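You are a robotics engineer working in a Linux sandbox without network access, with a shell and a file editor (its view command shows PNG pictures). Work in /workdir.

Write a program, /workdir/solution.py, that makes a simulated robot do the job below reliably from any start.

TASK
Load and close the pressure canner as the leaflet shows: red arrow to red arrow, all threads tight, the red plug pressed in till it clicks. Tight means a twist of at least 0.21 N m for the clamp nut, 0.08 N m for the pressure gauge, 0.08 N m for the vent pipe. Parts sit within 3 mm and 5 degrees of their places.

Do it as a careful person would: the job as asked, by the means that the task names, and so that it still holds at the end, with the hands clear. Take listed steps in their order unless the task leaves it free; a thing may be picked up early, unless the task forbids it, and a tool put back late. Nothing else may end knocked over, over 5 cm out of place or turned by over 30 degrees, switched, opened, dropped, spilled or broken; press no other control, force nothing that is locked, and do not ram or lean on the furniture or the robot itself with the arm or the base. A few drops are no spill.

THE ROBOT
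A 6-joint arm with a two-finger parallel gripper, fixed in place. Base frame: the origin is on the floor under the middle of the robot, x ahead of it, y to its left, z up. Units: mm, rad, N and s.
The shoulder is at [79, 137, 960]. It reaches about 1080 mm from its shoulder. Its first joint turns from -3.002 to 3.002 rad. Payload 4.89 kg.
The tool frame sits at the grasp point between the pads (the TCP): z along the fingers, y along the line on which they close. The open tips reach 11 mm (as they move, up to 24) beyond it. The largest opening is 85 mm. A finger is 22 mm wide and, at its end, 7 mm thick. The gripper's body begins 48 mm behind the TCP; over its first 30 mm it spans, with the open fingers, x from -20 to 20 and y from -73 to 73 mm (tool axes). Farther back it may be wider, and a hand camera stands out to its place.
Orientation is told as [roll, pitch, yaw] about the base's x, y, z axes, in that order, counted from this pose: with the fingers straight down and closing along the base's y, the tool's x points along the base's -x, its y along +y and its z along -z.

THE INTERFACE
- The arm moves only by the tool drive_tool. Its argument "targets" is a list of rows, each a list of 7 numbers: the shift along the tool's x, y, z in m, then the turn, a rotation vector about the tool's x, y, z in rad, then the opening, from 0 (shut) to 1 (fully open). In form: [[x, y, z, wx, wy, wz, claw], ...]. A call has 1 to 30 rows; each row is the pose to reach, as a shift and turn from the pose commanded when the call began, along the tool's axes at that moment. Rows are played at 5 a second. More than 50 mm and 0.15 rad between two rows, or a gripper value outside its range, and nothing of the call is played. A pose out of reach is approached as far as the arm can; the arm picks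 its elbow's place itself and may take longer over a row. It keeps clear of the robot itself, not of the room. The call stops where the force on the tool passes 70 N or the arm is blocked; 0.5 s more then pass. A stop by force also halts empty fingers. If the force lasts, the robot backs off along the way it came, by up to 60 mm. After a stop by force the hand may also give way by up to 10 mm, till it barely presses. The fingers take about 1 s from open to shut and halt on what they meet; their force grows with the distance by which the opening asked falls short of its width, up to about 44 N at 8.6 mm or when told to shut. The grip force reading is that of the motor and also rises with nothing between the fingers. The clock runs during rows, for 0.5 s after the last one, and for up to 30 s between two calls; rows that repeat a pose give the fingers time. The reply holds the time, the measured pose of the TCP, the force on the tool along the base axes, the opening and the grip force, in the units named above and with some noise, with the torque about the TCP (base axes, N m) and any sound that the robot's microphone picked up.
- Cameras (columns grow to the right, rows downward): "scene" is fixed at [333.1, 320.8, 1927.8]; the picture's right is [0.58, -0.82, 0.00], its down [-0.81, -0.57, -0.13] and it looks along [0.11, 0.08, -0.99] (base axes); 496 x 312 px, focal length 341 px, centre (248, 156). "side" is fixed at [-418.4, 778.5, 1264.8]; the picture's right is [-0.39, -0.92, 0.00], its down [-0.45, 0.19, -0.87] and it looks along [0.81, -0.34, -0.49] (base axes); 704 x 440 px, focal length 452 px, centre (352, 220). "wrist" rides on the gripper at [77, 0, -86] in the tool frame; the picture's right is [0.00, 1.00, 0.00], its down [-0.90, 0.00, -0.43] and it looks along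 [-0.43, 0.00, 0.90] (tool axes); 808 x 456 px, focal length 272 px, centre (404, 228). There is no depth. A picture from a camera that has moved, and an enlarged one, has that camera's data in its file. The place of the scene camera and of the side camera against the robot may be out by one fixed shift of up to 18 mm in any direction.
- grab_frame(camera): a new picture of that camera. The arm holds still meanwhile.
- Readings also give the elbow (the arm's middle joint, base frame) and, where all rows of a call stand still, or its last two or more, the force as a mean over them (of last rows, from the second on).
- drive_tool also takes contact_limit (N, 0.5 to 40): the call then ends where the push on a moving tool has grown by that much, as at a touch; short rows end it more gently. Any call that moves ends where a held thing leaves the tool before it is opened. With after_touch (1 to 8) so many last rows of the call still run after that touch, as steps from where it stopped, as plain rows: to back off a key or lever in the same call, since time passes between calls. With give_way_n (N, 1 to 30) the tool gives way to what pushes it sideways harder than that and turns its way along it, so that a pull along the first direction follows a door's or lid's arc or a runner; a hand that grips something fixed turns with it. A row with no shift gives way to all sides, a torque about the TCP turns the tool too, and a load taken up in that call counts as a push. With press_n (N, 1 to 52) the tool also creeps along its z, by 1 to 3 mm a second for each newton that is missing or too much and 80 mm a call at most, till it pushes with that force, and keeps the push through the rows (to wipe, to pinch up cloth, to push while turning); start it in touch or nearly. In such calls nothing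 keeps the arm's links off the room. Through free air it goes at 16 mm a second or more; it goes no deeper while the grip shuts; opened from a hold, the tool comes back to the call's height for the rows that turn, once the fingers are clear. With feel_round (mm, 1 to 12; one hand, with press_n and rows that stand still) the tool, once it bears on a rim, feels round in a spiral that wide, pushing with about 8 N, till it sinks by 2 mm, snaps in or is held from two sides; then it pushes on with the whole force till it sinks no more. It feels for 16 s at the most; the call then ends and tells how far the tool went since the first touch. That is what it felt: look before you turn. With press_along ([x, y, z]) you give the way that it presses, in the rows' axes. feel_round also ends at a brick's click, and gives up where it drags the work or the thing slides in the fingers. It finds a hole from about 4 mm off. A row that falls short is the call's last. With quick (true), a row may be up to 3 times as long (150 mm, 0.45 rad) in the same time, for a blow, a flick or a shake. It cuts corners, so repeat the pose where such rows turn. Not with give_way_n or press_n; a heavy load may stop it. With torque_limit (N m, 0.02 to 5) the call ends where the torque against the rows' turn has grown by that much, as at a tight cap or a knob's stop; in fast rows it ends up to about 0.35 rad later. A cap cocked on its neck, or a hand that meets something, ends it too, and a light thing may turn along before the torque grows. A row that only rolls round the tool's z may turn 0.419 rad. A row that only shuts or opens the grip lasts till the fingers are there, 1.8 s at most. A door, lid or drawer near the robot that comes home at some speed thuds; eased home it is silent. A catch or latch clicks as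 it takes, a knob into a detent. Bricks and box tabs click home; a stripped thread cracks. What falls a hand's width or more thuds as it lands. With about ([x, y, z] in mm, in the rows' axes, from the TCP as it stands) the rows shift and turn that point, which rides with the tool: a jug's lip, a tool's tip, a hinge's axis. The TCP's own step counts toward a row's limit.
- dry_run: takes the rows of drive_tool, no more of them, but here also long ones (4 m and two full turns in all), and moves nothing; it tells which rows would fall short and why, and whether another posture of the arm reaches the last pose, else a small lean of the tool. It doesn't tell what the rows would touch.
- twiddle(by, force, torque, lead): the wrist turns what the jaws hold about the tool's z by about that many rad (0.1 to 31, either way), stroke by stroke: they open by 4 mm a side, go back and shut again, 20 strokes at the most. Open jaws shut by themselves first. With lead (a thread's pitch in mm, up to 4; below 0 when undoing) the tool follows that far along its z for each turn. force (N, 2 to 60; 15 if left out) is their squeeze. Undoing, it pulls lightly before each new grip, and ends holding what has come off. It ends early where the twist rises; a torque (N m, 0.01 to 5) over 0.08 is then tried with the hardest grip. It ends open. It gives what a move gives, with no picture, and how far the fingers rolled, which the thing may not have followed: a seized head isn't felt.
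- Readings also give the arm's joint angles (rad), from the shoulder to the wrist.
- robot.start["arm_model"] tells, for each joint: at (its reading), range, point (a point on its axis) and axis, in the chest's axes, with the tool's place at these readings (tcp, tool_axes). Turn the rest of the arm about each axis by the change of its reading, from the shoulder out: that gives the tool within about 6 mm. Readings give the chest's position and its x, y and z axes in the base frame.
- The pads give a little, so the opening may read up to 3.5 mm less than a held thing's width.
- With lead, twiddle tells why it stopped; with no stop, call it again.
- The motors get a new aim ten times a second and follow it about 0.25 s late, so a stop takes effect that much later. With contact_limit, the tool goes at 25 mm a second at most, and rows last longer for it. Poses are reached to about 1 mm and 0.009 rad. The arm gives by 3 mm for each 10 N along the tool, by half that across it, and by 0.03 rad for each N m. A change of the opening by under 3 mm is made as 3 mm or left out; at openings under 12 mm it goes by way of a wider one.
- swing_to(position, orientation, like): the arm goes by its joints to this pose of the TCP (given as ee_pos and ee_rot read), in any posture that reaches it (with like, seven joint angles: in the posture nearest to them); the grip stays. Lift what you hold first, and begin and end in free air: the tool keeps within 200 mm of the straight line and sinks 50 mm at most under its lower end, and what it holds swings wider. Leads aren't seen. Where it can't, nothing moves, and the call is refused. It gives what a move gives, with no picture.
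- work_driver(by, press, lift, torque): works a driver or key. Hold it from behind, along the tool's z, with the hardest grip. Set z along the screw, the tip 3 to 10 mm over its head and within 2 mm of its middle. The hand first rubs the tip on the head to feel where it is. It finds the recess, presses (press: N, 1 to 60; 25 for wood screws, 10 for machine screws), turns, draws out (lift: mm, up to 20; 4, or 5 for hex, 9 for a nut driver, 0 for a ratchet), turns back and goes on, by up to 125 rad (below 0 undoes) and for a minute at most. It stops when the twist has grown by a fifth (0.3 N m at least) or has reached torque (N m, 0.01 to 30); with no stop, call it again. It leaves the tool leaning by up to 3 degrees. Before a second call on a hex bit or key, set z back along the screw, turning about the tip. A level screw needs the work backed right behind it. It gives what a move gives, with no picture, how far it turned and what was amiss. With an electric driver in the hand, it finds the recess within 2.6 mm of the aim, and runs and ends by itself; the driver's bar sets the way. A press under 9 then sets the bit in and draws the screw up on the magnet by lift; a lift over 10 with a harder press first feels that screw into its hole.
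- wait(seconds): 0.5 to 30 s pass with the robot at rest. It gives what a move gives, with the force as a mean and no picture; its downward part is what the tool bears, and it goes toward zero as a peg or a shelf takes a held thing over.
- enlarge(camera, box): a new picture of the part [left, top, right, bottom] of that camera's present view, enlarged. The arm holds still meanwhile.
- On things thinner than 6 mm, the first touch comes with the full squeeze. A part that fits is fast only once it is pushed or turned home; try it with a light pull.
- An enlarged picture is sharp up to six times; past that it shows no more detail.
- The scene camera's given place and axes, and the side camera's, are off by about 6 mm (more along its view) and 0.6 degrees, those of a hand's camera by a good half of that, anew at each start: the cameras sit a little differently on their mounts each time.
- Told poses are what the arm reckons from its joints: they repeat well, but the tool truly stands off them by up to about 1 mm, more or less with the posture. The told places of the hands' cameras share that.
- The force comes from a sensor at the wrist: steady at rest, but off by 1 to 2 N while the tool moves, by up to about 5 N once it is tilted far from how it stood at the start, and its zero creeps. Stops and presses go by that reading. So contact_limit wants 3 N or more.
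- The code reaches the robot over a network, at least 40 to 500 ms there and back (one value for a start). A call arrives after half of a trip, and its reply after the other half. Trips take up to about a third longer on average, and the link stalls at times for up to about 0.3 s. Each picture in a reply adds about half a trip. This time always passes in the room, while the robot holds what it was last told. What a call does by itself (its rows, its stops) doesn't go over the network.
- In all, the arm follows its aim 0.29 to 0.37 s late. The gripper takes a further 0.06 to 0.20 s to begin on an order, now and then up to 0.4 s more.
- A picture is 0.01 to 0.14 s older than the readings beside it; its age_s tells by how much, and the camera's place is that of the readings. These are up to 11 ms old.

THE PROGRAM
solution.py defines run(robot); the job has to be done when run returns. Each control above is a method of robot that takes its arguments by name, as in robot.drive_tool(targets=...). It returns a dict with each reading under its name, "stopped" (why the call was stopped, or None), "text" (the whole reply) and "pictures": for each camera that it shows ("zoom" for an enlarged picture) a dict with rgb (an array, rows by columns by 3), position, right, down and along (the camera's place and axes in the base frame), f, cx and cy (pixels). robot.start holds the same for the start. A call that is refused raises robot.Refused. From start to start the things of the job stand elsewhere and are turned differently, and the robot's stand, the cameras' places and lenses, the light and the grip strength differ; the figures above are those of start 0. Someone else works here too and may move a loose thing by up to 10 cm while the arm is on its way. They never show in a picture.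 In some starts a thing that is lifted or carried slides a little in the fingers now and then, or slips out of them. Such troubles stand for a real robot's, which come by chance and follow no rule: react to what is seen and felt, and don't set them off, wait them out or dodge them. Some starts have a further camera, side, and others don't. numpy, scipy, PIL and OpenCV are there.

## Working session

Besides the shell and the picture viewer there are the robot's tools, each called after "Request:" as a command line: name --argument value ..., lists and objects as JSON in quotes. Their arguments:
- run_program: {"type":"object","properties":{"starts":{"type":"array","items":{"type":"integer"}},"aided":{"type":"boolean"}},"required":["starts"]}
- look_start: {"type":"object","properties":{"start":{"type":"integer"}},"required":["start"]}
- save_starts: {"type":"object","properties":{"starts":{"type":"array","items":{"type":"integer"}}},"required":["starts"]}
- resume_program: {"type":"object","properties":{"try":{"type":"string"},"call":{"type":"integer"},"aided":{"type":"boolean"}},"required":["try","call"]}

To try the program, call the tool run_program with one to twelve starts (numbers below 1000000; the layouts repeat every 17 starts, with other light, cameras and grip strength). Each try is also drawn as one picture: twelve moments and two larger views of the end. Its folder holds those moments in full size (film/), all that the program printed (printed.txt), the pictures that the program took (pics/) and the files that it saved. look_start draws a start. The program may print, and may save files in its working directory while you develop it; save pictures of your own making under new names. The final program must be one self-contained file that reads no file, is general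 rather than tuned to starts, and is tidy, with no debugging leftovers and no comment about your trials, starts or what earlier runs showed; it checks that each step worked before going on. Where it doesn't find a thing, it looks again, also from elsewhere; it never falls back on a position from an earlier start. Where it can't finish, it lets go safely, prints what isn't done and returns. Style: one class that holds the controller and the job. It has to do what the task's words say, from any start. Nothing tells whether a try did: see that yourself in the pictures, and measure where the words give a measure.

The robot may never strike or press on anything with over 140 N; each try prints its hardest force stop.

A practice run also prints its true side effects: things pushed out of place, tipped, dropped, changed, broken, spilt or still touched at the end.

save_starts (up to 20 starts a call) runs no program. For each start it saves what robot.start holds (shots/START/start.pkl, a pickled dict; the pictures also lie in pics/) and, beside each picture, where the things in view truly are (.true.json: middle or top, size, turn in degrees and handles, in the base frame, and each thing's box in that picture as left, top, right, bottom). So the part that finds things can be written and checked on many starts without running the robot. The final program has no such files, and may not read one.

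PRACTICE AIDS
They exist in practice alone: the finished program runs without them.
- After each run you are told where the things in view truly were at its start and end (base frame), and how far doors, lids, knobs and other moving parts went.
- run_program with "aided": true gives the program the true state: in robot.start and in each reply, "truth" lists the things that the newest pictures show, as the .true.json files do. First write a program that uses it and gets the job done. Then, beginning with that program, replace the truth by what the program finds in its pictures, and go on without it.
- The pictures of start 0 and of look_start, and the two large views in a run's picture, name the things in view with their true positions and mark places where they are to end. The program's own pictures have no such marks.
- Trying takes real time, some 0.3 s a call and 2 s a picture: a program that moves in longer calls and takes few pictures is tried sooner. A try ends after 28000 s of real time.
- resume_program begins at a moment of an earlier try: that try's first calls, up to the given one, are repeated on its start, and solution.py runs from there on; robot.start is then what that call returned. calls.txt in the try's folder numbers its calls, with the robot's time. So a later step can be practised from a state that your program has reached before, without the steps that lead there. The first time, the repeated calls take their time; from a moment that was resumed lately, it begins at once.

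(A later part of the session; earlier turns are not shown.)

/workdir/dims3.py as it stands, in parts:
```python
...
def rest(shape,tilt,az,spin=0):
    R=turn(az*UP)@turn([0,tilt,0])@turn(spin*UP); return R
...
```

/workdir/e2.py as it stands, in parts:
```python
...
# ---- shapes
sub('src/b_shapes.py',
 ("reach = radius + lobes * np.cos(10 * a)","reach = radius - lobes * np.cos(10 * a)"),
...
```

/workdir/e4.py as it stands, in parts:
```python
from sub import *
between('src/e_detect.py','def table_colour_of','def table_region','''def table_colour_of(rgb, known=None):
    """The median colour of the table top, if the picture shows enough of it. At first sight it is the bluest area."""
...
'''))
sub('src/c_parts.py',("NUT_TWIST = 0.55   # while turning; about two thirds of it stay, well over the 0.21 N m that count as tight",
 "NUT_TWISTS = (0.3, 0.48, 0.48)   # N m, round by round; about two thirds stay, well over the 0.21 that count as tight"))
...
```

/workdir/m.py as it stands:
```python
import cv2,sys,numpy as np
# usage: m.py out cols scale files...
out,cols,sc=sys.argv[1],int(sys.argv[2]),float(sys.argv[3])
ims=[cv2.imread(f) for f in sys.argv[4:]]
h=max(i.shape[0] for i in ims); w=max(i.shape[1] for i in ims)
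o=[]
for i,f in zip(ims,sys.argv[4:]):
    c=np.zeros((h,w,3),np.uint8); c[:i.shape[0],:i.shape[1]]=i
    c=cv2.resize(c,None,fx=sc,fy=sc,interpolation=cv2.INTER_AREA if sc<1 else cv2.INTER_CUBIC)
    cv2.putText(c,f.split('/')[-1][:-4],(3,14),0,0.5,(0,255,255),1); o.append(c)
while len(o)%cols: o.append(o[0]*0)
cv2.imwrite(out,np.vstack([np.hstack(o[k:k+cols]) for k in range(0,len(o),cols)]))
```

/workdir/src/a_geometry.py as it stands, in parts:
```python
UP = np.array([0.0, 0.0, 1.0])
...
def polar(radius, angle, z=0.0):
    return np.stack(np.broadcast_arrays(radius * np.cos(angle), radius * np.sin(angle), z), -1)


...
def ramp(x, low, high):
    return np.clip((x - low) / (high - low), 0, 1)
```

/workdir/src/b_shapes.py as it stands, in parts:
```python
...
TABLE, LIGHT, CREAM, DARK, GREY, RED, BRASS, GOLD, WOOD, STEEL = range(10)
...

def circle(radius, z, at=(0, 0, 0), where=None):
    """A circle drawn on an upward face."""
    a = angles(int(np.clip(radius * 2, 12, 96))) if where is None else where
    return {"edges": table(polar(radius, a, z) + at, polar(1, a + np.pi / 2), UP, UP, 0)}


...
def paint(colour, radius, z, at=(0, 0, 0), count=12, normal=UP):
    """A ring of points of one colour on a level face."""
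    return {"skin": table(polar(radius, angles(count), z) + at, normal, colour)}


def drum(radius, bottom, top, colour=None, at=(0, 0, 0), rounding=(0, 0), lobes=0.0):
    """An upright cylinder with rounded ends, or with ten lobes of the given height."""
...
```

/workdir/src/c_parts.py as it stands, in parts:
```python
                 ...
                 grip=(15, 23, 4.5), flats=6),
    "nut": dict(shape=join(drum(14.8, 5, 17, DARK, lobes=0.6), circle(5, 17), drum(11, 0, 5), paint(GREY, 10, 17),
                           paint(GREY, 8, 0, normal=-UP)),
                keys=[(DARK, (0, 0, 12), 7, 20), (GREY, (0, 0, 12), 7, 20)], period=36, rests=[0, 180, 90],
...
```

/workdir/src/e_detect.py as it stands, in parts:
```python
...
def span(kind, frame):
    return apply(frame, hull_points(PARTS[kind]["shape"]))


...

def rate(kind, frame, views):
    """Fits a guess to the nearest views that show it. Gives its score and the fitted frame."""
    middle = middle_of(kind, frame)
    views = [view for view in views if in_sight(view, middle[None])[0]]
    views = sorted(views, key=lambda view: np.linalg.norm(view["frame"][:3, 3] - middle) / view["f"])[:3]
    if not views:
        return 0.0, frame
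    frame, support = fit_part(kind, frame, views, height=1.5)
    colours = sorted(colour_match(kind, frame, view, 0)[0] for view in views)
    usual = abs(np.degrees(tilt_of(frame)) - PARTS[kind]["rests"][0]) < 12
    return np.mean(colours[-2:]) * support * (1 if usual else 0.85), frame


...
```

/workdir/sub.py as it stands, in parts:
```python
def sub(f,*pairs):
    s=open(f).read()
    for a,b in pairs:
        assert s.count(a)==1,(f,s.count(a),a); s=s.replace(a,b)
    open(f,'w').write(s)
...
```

```bash
cd /workdir && cat dev.py x_drop.py t_eval.py t_one.py load.py sub.py lg.sh
```

```text
# ======== development hooks
import pickle, time, functools, traceback
np.set_printoptions(precision=2, suppress=True, linewidth=200)
LOG = []
STATE = dict(n=0, truth={}, robot=None, t=0, loader=None, depth=0)
NAMES = dict(pot='canner pot',lid='canner lid',rack='jar rack',jar='small relish jar',holder='fittings holder',gauge='pressure gauge',pipe='vent pipe',nut='clamp nut',weight='regulator weight',plug='safety plug')
MID = dict(pot=(0,-11.5,65),lid=(0,0,26),rack=(0,0,44),jar=(0,0,35),holder=(0,0,10),gauge=(0,0,21),pipe=(0,0,22),nut=(0,0,8.5),weight=(0,0,13),plug=(0,0,10.5))
def log(*a):
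    with open('log.txt', 'a') as f: print('%6.1f #%d' % (STATE['t'], STATE['n']), *a, file=f)
_print = print
def print(*a, **k):
    if 'file' not in k: log('PRINT', *a); _print('#%d' % STATE['n'], *[str(x)[:150] for x in a])
    else: _print(*a, **k)
class Spy:
    def __init__(s, r): s.r = r; s.start = r.start; s.Refused = r.Refused
    def __getattr__(s, name):
        def call(**k):
            r = getattr(s.r, name)(**k); STATE['n'] += 1; STATE['t'] = r.get('time', STATE['t'])
            if 'truth' in r and r.get('pictures'): STATE['truth'] = r['truth']
            if name == 'drive_tool':
                extra = [l for l in r['text'].split('\n') if l.split(':')[0] not in ('time','ee_pos','ee_rot','ft_force','moment','width','gripper_force','joint angles','elbow','chest position','chest axes','mean force') and not l.startswith('stopped in') and not l.startswith('joints allow')]
                opts = {a: b for a, b in k.items() if a != 'targets' and a != 'press_along'}
                if opts or r['stopped'] or extra or len(k['targets']) == 1 or STATE.get('verbose'):
                    log('   drive', len(k['targets']), opts, 'p', r['ee_pos'], 'F', r['ft_force'], 'Mz', r['moment'][2], 'w', r['width'], 'q6', r['joint angles'][6], (r['stopped'] or '')[:90], [e[:170] for e in extra] or '')
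            return r
        return call
def vs_truth(kind, frame):
    ts = [t for t in STATE['truth'] if t['name'] == NAMES[kind]]
    if not ts: return ''
    c = apply(frame, MID[kind]); t = min(ts, key=lambda t: np.linalg.norm(c - t['centre']))
    return 'ERR %s tilt %d/%d yaw %d/%d' % (np.round(c - t['centre'], 1), np.degrees(tilt_of(frame)), t['tilt'], np.degrees(yaw_of(frame)), t['yaw'])
def tell(t): return '%s %.2f %s t%d' % (t['kind'], t.get('score', 0), np.round(t['frame'][:3, 3]).astype(int), np.degrees(tilt_of(t['frame'])))
def hook(name, before=None, after=None):
    f = getattr(CannerLoader, name)
    @functools.wraps(f)
    def g(self, *a, **k):
        if before: before(self, *a, **k)
        r = f(self, *a, **k)
        if after: after(self, r, *a, **k)
        return r
    setattr(CannerLoader, name, g)
def overlay(shape, frame, view, tag):
    im = view['rgb'][:, :, ::-1].copy(); X = outline(shape, frame, view)[0]
    for u in project(view, X)[0]: cv2.circle(im, (int(u[0]*16), int(u[1]*16)), 12, (255, 0, 255), -1, cv2.LINE_AA, 4)
    cv2.imwrite('o%03d_%s.jpg' % (STATE['n'], tag), im)
_fit = fit
def fit(shape, frame, views, *a, **k):
    r = _fit(shape, frame, views, *a, **k); STATE.setdefault('fits', []).append((r[1], shape, frame, r[0], views)); STATE['fits'] = STATE['fits'][-14:]; return r
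def best_fit(tag):
    if not STATE.get('fits'): return ''
    s, shape, f0, f1, views = max(STATE['fits'], key=lambda x: x[0]); overlay(shape, f1, views[0], tag); STATE['best'] = f1
    return 'sup %.2f d %s tilt %.1f dyaw %.1f' % (s, np.round((f1 - f0)[:3, 3], 1), np.degrees(np.arccos(min(1, f0[:3, 2] @ f1[:3, 2]))), np.degrees(wrap(yaw_of(f1) - yaw_of(f0))))
def clear(*a, **k): STATE['fits'] = []
def keep(self, r, *a, **k):
    pickle.dump(dict(rgb=r['rgb'], frame=r['frame'], f=r['f'], centre=r['centre'], tool=self.tool(), width=self.reply['width'], tc=self.table_colour, tz=self.table_z, truth=STATE['truth'], hold=self.held and self.held['hold']), open('w%03d.pkl' % STATE['n'], 'wb')) if KEEP else None
def snapshot(self, kind, number):
    log('==== install', kind, number)
    pickle.dump({k: v for k, v in self.__dict__.items() if k not in ('robot', 'reply', 'wide_view')}, open('s%03d_%s%d.pkl' % (STATE['n'], kind, number), 'wb'))
hook('look', after=keep)
hook('install', before=snapshot)
hook('calibrate', before=clear, after=lambda s, r, pot, v: log('calib', s.mount[:3, 3], turn_of(s.mount[:3, :3]) * 1000, 'tz %.1f' % s.table_z, best_fit('cal'), vs_truth('pot', pot['frame'])))
hook('register', after=lambda s, r, *a, **k: log('register', '; '.join(tell(t) for t in r), vs_truth(r[0]['kind'], r[0]['frame']) if 0 < len(r) < 3 else ''))
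hook('plan', after=lambda s, r, t, seats, obs: any(t is o for o in s.things) and log('plan', r and 'lean %d tilt %d roll %.1f w %.0f open %.0f at %s' % (np.degrees(np.arccos(np.clip(-r[0][2, 2], -1, 1))), np.degrees(np.arccos(np.clip(-(t['frame'] @ r[0])[2, 2], -1, 1))), s.roll_of(t['frame'] @ r[0]), r[1], r[2], np.round(r[0][:3, 3], 1))))
_fp = fit_part
def fit_part(kind, frame, views, **k):
    if 'reaches' in k: clear()
    r = _fp(kind, frame, views, **k)
    if 'reaches' in k: log('pregrasp', best_fit('pre'), 'col %.2f' % colour_match(kind, r[0], views[0], 0)[0], vs_truth(kind, r[0]))
    return r
hook('pick', after=lambda s, r, t, *a: log('picked w', t['width']))
hook('measure_hold', before=lambda s, v: (clear(), STATE.update(h0=s.held['hold'].copy())), after=lambda s, r, v: log('hold', best_fit('hold'), 'moved', np.round((s.tool() @ (s.held['hold'] - STATE['h0']))[:3, 3], 1), vs_truth(s.held['kind'], s.tool() @ s.held['hold'])))
hook('refit', before=clear, after=lambda s, r, base, *a, **k: log('refit', base, r, best_fit('can%s' % (base or '')), vs_truth(base or 'pot', s.fitted(base or 'pot')['frame'])))
hook('height_over', after=lambda s, r, seat: log('   height over seat %.1f off %s' % (r, ((s.tool() @ s.held['hold']) - seat)[:2, 3])))
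hook('tighten', after=lambda s, r, t, z: log('tighten', r, 'target %.2f' % t, 'zero %.3f' % z, 'last %.3f' % STATE.get('tw', 0)))
hook('screw', after=lambda s, r, t, z: log('screwed', t['kind'], t['number'], 'lift %.2f' % t['lift']))
hook('twist', after=lambda s, r: STATE.update(tw=r))
hook('inspect', before=clear, after=lambda s, r, t, *a: log('inspect', best_fit('insp'), vs_truth(t['kind'], t['frame'])))
def run(robot):
    if 'SNAP' in globals():
        loader = CannerLoader.__new__(CannerLoader); loader.__dict__.update(SNAP); loader.robot, loader.reply = Spy(robot), robot.start
        loader.wide_view = loader.view_of(robot.grab_frame(camera='wrist')['pictures']['wrist'])
    else: loader = CannerLoader(Spy(robot))
    try:
        if 'special' in globals(): special(loader)
        else: loader.work()
    except Exception:
        log(traceback.format_exc()); _print(traceback.format_exc()[-700:])
    import resource; log('end cpu', time.process_time(), 'MB', resource.getrusage(0).ru_maxrss // 1000)

# practice only: let parts fall to exercise the recovery
DROPPED = set(); RNG = []
_insert = CannerLoader.insert
def dropping_insert(self, thing, number):
    if not RNG: RNG.append(np.random.default_rng(int(abs(sum(self.robot.start['ee_pos'])) * 10) + SEED)); RNG.append(RNG[0].random() < OVER)
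    rng, kind = RNG[0], thing['kind']
    if (kind, number) not in DROPPED:
        DROPPED.add((kind, number))
        if rng.random() < CHANCE[kind]:
            if RNG[1] and kind not in BASES:
                seat = self.best_seat(self.seats(kind, number), thing['grasp'], thing['width'], self.obstacles())[1]
                centre = self.fitted('pot')['frame'][:3, 3]
                shift = (centre - seat[:3, 3]) * (1, 1, 0) * rng.uniform(0.1, 0.5) + (SEATS[kind]['hover'] + 15) * UP + [*rng.uniform(-12, 12, 2), 0]
                self.travel(shifted(seat @ thing['grasp'], shift))
            else:
                self.move(self.lifted(self.aim, self.aim[2, 3] + 125))
                goal = self.aim @ pose(axes=turn([0, rng.uniform(0, TILT[kind]) * rng.choice([-1, 1]), 0]))
                if self.spare_reach(goal) > 10 and goal[2, 2] < -0.6 and self.room(goal, self.obstacles()) > 15: self.move(goal)
            at = self.tool() @ thing['hold']
            self.held = None; self.grip(85); log('DROP', kind, number, 'over' if RNG[1] else 'lift', at[:3, 3], 'tilt %d' % np.degrees(tilt_of(at)), self.reply['text'].partition('heard')[2][:60])
            self.lose(thing, at)
            raise RuntimeError(f'TEST DROP {kind}')
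    return _insert(self, thing, number)
CannerLoader.insert = dropping_insert
SEED, OVER = 1, 0.0
CHANCE = dict(rack=0.2, jar=0.3, lid=0.5, nut=0.6, pipe=0.5, gauge=0.7, plug=0.9, weight=0.9)
TILT = dict(rack=0.1, jar=0.5, lid=0.1, nut=0.8, pipe=0.2, gauge=0.4, plug=0.6, weight=0.7)
# t_eval.py survey|close [half]  : detection against truth on saved views
from load import *
import sys,re
KIND={v:k for k,v in NAMES.items()}
mode=sys.argv[1]
runs=[r for r in sorted(glob.glob('runs/0[1-9][0-9]_start*')) if glob.glob(r+'/s*rack0.pkl') and os.path.exists(r+'/log.txt')]
if len(sys.argv)>2: runs=runs[int(sys.argv[2])::2] if sys.argv[2] in '01' else [r for r in runs if any(r.endswith(x) for x in sys.argv[2:])]
num=lambda f:int(f.split('/w')[-1][:-4])
def judge(found,truth):
    out=[];used=set()
    for t in truth:
        k=KIND[t['name']]
        near=[(i,f) for i,f in enumerate(found) if np.linalg.norm(apply(f['frame'],MID[f['kind']])-t['centre'])<9 and f['kind'] in look_alikes(k)]
        if near:
            i,f=near[0]; used.add(i); bad=abs(np.degrees(tilt_of(f['frame']))-t['tilt'])>12
            out.append('%s%s%s %.2f'%(k[:4],'' if f['kind']==k else '=>'+f['kind'].upper(),'(TILT)' if bad else '',f['score']))
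        else: out.append('%s MISSED'%k.upper())
    return out+['FALSE %s %.2f'%(f['kind'],f['score']) for i,f in enumerate(found) if i not in used]
for run in runs:
    fs=sorted(glob.glob(run+'/w*.pkl'),key=num); snap=sorted(glob.glob(run+'/s*rack0.pkl'))[0]; L=pickle.load(open(snap,'rb'))
    if mode=='survey':
        first=int(snap.split('/s')[-1][:3]); vs=[wview(f) for f in fs if num(f)<=first]; vs=[v for v in vs[1:] if v['f']<330]
        truth={}
        for v in vs:
            v['frame']=v['frame']@L['mount']
            for t in v['truth']:
                if t['name'] in KIND and t['name']!='canner pot': truth[tuple(t['centre'])]=t
        pot=L['things'][0]; t0=time.time()
        found=[f for f in detect(vs,[k for k in PARTS if k!='pot'],L['table_z']) if not overlap(f,pot)]
        print(run[5:],'%.0fs'%(time.time()-t0),'; '.join(judge(found,sorted(truth.values(),key=lambda t:t['name']))).replace('0.','.'),flush=True)
    else:
        out=[];seen=set()
        for line in open(run+'/log.txt'):
            m=re.match(r' *[\d.]+ #(\d+) register',line)
            if not m or int(m[1]) in seen: continue
            pair=[f for f in fs if num(f)<=int(m[1])][-2:]; vs=[wview(f) for f in pair]
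            if min(v['f'] for v in vs)<330 or num(pair[1])-num(pair[0])>7: continue
            c=on_level(vs[1],np.array(vs[1]['rgb'].shape[1::-1])/2,L['table_z']+15)
            ts=[t for t in vs[1]['truth'] if t['name'] in KIND and np.hypot(*(c-t['centre'])[:2])<45 and t['name'] not in('canner pot','fittings holder') and t['foot_top_z'][0]<756 and np.hypot(*(L['things'][0]['frame'][:3,3]-t['centre'])[:2])>120]
            if not ts: continue
            t=min(ts,key=lambda t:np.hypot(*(c-t['centre'])[:2])); key=(t['name'],*np.round(np.array(t['centre'])/10))
            if key in seen: continue
            seen.add(key)
            found=[f for f in detect(vs,look_alikes(KIND[t['name']]),L['table_z'],c) if np.linalg.norm(middle_of(f['kind'],f['frame'])-t['centre'])<40]
            r=judge(found,[t]); out+=r+(['@%d,%d'%tuple(map(num,pair))] if len(r)>1 or not r[0].islower() or found[0]['score']<0.5 else [])
        print(run[5:],'; '.join(out).replace('0.','.'),flush=True)
from load import *
import sys
outs=[]
for spec in sys.argv[1:]:
    run,kind,ns=spec.split(':'); vs=[wview(f'runs/{run}/w{int(n):03d}.pkl') for n in ns.split(',')]
    c=on_level(vs[-1],np.array(vs[-1]['rgb'].shape[1::-1])/2,750)
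    found=detect(vs,look_alikes(kind),vs[0]['tz'],c)
    print(spec,[(f['kind'],round(float(f['score']),2),middle_of(f['kind'],f['frame']).round(),round(np.degrees(tilt_of(f['frame'])))) for f in found],[(t['centre'],t['tilt']) for t in vs[-1]['truth'] if t['name']==NAMES[kind]])
    for k,v in enumerate(vs):
        im=v['rgb'][:,:,::-1].copy()
        for f in found: draw(v,PARTS[f['kind']]['shape'],f['frame'],im)
        o=f'v/{run}_{ns.split(",")[k]}.png'; cv2.imwrite(o,im); outs.append(o)
os.system('python m.py v/m.png 2 0.9 '+' '.join(outs)); os.system('rm '+' '.join(outs))
import numpy as np, cv2, pickle, glob, time, os
np.set_printoptions(precision=2,suppress=True,linewidth=170)
exec(compile(''.join(open(f).read() for f in sorted(glob.glob('/workdir/src/*.py'))),'all','exec'))
def draw(v,shape,fr,im=None,col=(255,0,255)):
    im=v['rgb'][:,:,::-1].copy() if im is None else im; X,T=outline(shape,fr,v)[:2]
    for u in project(v,X)[0]: cv2.circle(im,(int(u[0]*16),int(u[1]*16)),14,col,-1,cv2.LINE_AA,4)
    return im
NAMES=dict(pot='canner pot',lid='canner lid',rack='jar rack',jar='small relish jar',holder='fittings holder',gauge='pressure gauge',pipe='vent pipe',nut='clamp nut',weight='regulator weight',plug='safety plug')
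MID=dict(pot=(0,-11.5,65),lid=(0,0,26),rack=(0,0,44),jar=(0,0,35),holder=(0,0,10),gauge=(0,0,21),pipe=(0,0,22),nut=(0,0,8.5),weight=(0,0,13),plug=(0,0,10.5))
class Fake:
    Refused=ValueError
    def __init__(s,n): s.start=pickle.load(open(f'/workdir/shots/{n%17}/start.pkl','rb'))
def wview(f):
    p=pickle.load(open(f,'rb')); v=dict(p,blurred={})
    v['free']=free_pixels(v,[apply(p['tool'],c) for c in finger_pieces(p['width'])])
    v['classes']=colour_classes(p['rgb'],table_colour_of(p['rgb'],p['tc'])); v['ground']=v['classes'][TABLE]; v['region']=table_region(v['classes']); return v
def loader(f,n=0):
    L=CannerLoader(Fake(n)); L.__dict__.update(pickle.load(open(f,'rb'))); return L
def sub(f,*pairs):
    s=open(f).read()
    for a,b in pairs:
        assert s.count(a)==1,(f,s.count(a),a); s=s.replace(a,b)
    open(f,'w').write(s)
def between(f,a,b,new):
    s=open(f).read(); i=s.index(a); j=s.index(b,i) if b else len(s); open(f,'w').write(s[:i]+new+s[j:])
#!/bin/bash
# lg.sh run from_pattern nlines
sed -e 's/"joints allow[^"]*",* *//; s/\[\]$//; s/stopped in row \([0-9]*\): the \([a-z]*\)[^[]*/STOP\1 \2 /' runs/$1/log.txt | grep -A$3 -m1 -- "$2" | cut -c1-220
```

```bash
cd /workdir && cp -r src src_ctx6 && OMP_NUM_THREADS=1 python t_one.py 017_start1:nut:457,460 017_start219:nut:288,291 && cat t_under.py | head -40
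```

```text
017_start1:nut:457,460 [('nut', 0.82, array([-35., 912., 736.]), 0)] [([-34.0, 910.0, 743.0], 180), ([634.0, 623.0, 858.0], 0), ([400.0, 582.0, 858.0], 0), ([340.0, 613.0, 13.0], 180)]
017_start219:nut:288,291 [('nut', 0.9, array([347., 644., 737.]), 0)] [([653.0, 533.0, 858.0], 0), ([104.0, 795.0, 743.0], 0), ([348.0, 644.0, 743.0], 180), ([568.0, 707.0, 743.0], 0)]
from load import *
for run,ns in (('017_start1',(457,460,464)),('017_start219',None)):
    if ns is None: ns=[int(f[-7:-4]) for f in sorted(glob.glob(f'runs/{run}/w2*.pkl')) if 285<int(f[-7:-4])<=294]
    vs=[wview(f'runs/{run}/w{n:03d}.pkl') for n in ns]
    t=[t for t in vs[1]['truth'] if t['name']=='clamp nut' and t['tilt']==180 and t['centre'][2]>700][0]
    f=pose(np.array(t['centre'])+(0,0,7),turn([0,np.pi,0]))
    base=drum(14.8,5,17,DARK,lobes=0.6)
    f,s,_=fit_turns(join(base),36,f,vs,[3,3,2,1e-4,1e-4,.2],(6,4,2.5,1.5,1)); print(run,ns,f[:3,3],s,vs[0]['tz'])
    for z in (-1,0,1):
      for r in (4.8,8.8):
        sh=join(circle(r,z,where=angles(40))); sh['edges'][:,6:12]*=-1
        out=[]
        for v in vs[:2]:
            p,tg=outline(sh,f,v); m,w,way=find_edges(v,p,tg,1.5); rad=unit(p-apply(f,[0,0,z])); k=dot(way,rad)
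            A=np.column_stack([k,way[:,:2]])*w[:,None]; out.append(np.linalg.lstsq(A,m*w,rcond=None)[0]+(r,0,0))
        print(z,r,out)
L=loader(glob.glob('runs/017_start6/s*rack0.pkl')[0],6)
print(L.hub,L.arm_length,L.side_offset,L.wrist_offset,L.hand_length)
for run,pat in (('017_start6','jar0'),('017_start4','jar3')):
    for snap in sorted(glob.glob(f'runs/{run}/s*{pat}.pkl'))[-2:-1]:
        L=loader(snap,6); a=L.aim; ax,j,sp=L.wrist(a[:3,3],a[:3,2]); print(snap,L.hub,a[:3,3],a[:3,2],'joints',j-L.hub,'spare',sp,np.linalg.norm((j-L.hub)[:,:2],axis=1))
```

View /workdir/v/m.png

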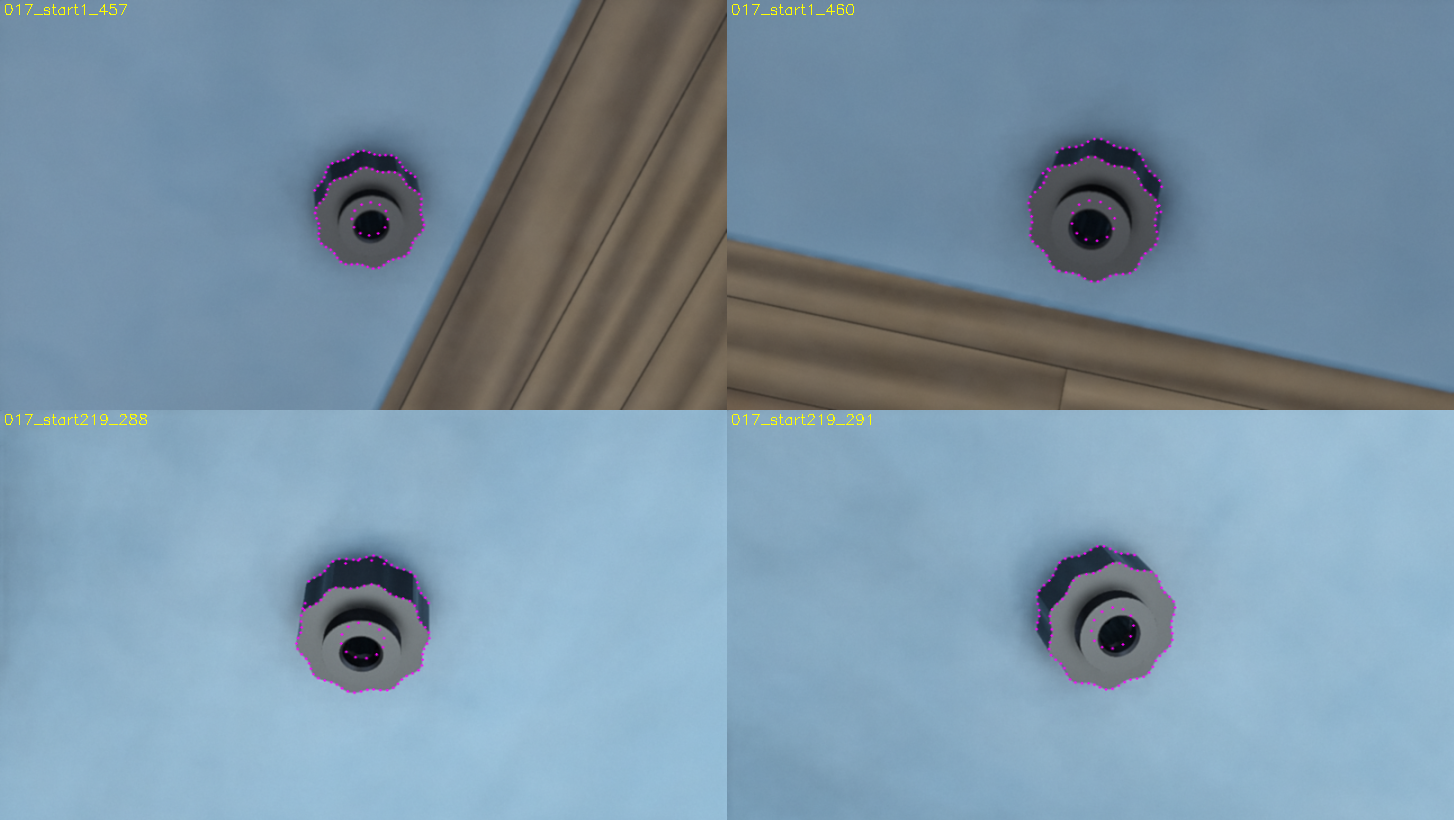

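```bash
cd /workdir && python - <<'E'
from sub import *
sub('src/b_shapes.py',('''def circle(radius, z, at=(0, 0, 0), where=None):
    """A circle drawn on an upward face."""''','''def circle(radius, z, at=(0, 0, 0), where=None, normal=UP):
    """A circle drawn on a level face."""'''),('polar(1, a + np.pi / 2), UP, UP, 0)}','polar(1, a + np.pi / 2), normal, normal, 0)}'))
sub('src/c_parts.py',('''drum(14.8, 5, 17, DARK, lobes=0.6), circle(5, 17), drum(11, 0, 5), paint(GREY, 10, 17),
                           paint(GREY, 8, 0, normal=-UP)),''','''drum(14.8, 5, 17, DARK, lobes=0.6), circle(5, 17), paint(GREY, 10, 17),
                           drum(8.9, 0, 5), circle(5, 0, normal=-UP), paint(GREY, 7, 0, normal=-UP)),'''))
sub('src/e_detect.py',('def rate(kind, frame, views):\n    """Fits a guess to the nearest views that show it. Gives its score and the fitted frame."""',
 'def rate(kind, frame, views, level):\n    """Fits a guess to the nearest views that show it. Gives its score and the fitted frame.\n\n    An unusual way to lie counts against it, and so does sinking into the level on which it should rest."""'),
 ('''    return np.mean(colours[-2:]) * support * (1 if usual else 0.85), frame''',
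  '''    sunk = ramp(level - span(kind, frame)[:, 2].min(), 2, 4)
    return np.mean(colours[-2:]) * support * (1 if usual else 0.85) * (1 - 0.5 * sunk), frame'''),
 ('rate(kind, frame, views)\n                found','rate(kind, frame, views, level)\n                found'))
E
OMP_NUM_THREADS=1 python t_one.py 017_start1:nut:457,460 017_start219:nut:288,291; grep -h "register" runs/017_start*/log.txt | grep -E "nut|weight|plug" | grep -v "t0 " | cut -c1-200 | head -30
```

```text
017_start1:nut:457,460 [('nut', 0.67, array([-35., 912., 741.]), 180)] [([-34.0, 910.0, 743.0], 180), ([634.0, 623.0, 858.0], 0), ([400.0, 582.0, 858.0], 0), ([340.0, 613.0, 13.0], 180)]
017_start219:nut:288,291 [('nut', 0.78, array([347., 644., 742.]), 180)] [([653.0, 533.0, 858.0], 0), ([104.0, 795.0, 743.0], 0), ([348.0, 644.0, 743.0], 180), ([568.0, 707.0, 743.0], 0)]
 601.4 #261 register nut 0.25 [750 754 733] t0; nut 0.21 [472 754 747] t86 ERR [494.6 159.1  -1.1] tilt 0/0 yaw 1/-108
1030.4 #430 register weight 0.30 [733 565 758] t179 ERR [165.1 285.9  -2.5] tilt 179/0 yaw 179/-115
1187.2 #497 register weight 0.48 [578 256 758] t179; nut 0.26 [406 526 749] t93 ERR [ 10.  -22.7  -3. ] tilt 179/0 yaw -179/-115
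1216.6 #509 register nut 0.38 [725 588 733] t0; weight 0.29 [471 721 748] t87; weight 0.23 [797 763 750] t89 
1270.7 #528 register nut 0.25 [419 736 749] t96 ERR [ -71.5   10.9 -110.7] tilt 96/179 yaw 123/-55
1287.8 #533 register nut 0.25 [383 685 749] t98 ERR [  -9.4   98.6 -110. ] tilt 98/0 yaw 76/-65
1401.1 #572 register nut 0.25 [316 510 749] t89 ERR [ -77.2  -76.5 -109.4] tilt 89/0 yaw 58/-65
1435.0 #583 register nut 0.49 [422 738 749] t96 ERR [ -67.9   14.  -110.8] tilt 96/179 yaw 71/-55
1460.0 #590 register weight 0.26 [381 702 748] t88 ERR [-176.4  415.     0.8] tilt 88/0 yaw -36/-115
1488.6 #602 register nut 0.21 [634 603 750] t179 ERR [  -0.   -19.8 -116.6] tilt 179/0 yaw 179/-156
1683.9 #672 register weight 0.25 [440 782 750] t93 ERR [-118.6  493.4    1.3] tilt 93/0 yaw 134/-115
1718.3 #684 register weight 0.32 [318 787 750] t92; nut 0.30 [374 772 749] t93; weight 0.27 [360 710 748] t88; weight 0.24 [335 815 758] t179 
1866.4 #741 register weight 0.22 [302 716 757] t180 ERR [-265.8  436.9   -3.5] tilt 180/0 yaw -179/-115
1898.6 #753 register nut 0.33 [652 515 749] t96; nut 0.28 [640 495 750] t101 ERR [  10.2 -104.3 -109.7] tilt 96/0 yaw -88/-156
2148.3 #839 register weight 0.45 [584 257 758] t179; weight 0.38 [830 583 749] t87 ERR [ 15.7 -21.7  -3.4] tilt 179/0 yaw -179/-115
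2423.3 #936 register nut 0.30 [369 747 747] t86; nut 0.29 [600 899 734] t0; nut 0.28 [428 819 734] t0; weight 0.26 [354 688 748] t91 
2576.6 #992 register nut 0.23 [690 583 751] t179 ERR [  55.6  -39.9 -115.9] tilt 179/0 yaw 177/-156
2609.5 #1004 register nut 0.27 [274 682 733] t0; nut 0.27 [435 718 749] t98 ERR [-125.6  100.  -116.2] tilt 0/0 yaw 16/-65
2641.8 #1016 register nut 0.20 [581 498 749] t94 ERR [ -60.8 -129.3 -109.9] tilt 94/0 yaw -43/-156
2778.1 #1059 register weight 0.31 [420 803 757] t179; weight 0.30 [317 603 733] t0; weight 0.23 [644 481 750] t94; weight 0.22 [292 610 758] t179 
2952.6 #1126 register weight 0.36 [492 748 750] t92; nut 0.30 [673 820 749] t100; nut 0.28 [702 800 748] t87 
2983.9 #1139 register nut 0.20 [444 762 749] t94 ERR [ -50.2   34.  -110.8] tilt 94/179 yaw 102/-55
3014.7 #1151 register weight 0.24 [414 537 748] t89 ERR [-141.4  254.7    0.5] tilt 89/0 yaw -8/-115
  68.7 #35 register nut 0.92 [167 689 733] t0; nut 0.91 [ 64 690 733] t0; weight 0.91 [315 373 733] t0; nut 0.90 [224 538 733] t0; lid 0.81 [293 833 733] t0; plug 0.81 [629  -5 734] t0; rack 0.80 [676
 660.0 #311 register nut 0.25 [639 350 749] t92 ERR [  54.6 -139.6 -109.7] tilt 92/0 yaw 81/-117
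 856.8 #398 register nut 0.91 [170 692 734] t0; weight 0.32 [333 360 758] t180 ERR [-0.2 -0.1 -0.9] tilt 0/0 yaw -3/50
1028.3 #471 register nut 0.27 [363 651 734] t0; nut 0.21 [607 427 749] t85 ERR [ -98.3   58.2 -115.7] tilt 0/0 yaw 9/12
1074.7 #486 register nut 0.34 [382 731 734] t0; nut 0.27 [255 450 749] t85; nut 0.21 [403 708 750] t95 
1104.5 #497 register nut 0.28 [380 315 750] t94; weight 0.20 [708 423 749] t88 ERR [  18.  -150.8 -109.1] tilt 94/0 yaw -40/75
1131.3 #508 register weight 0.50 [423 605 748] t79; weight 0.22 [455 660 759] t179 ERR [ 98.3 240.3   2.1] tilt 79/0 yaw 140/27
```

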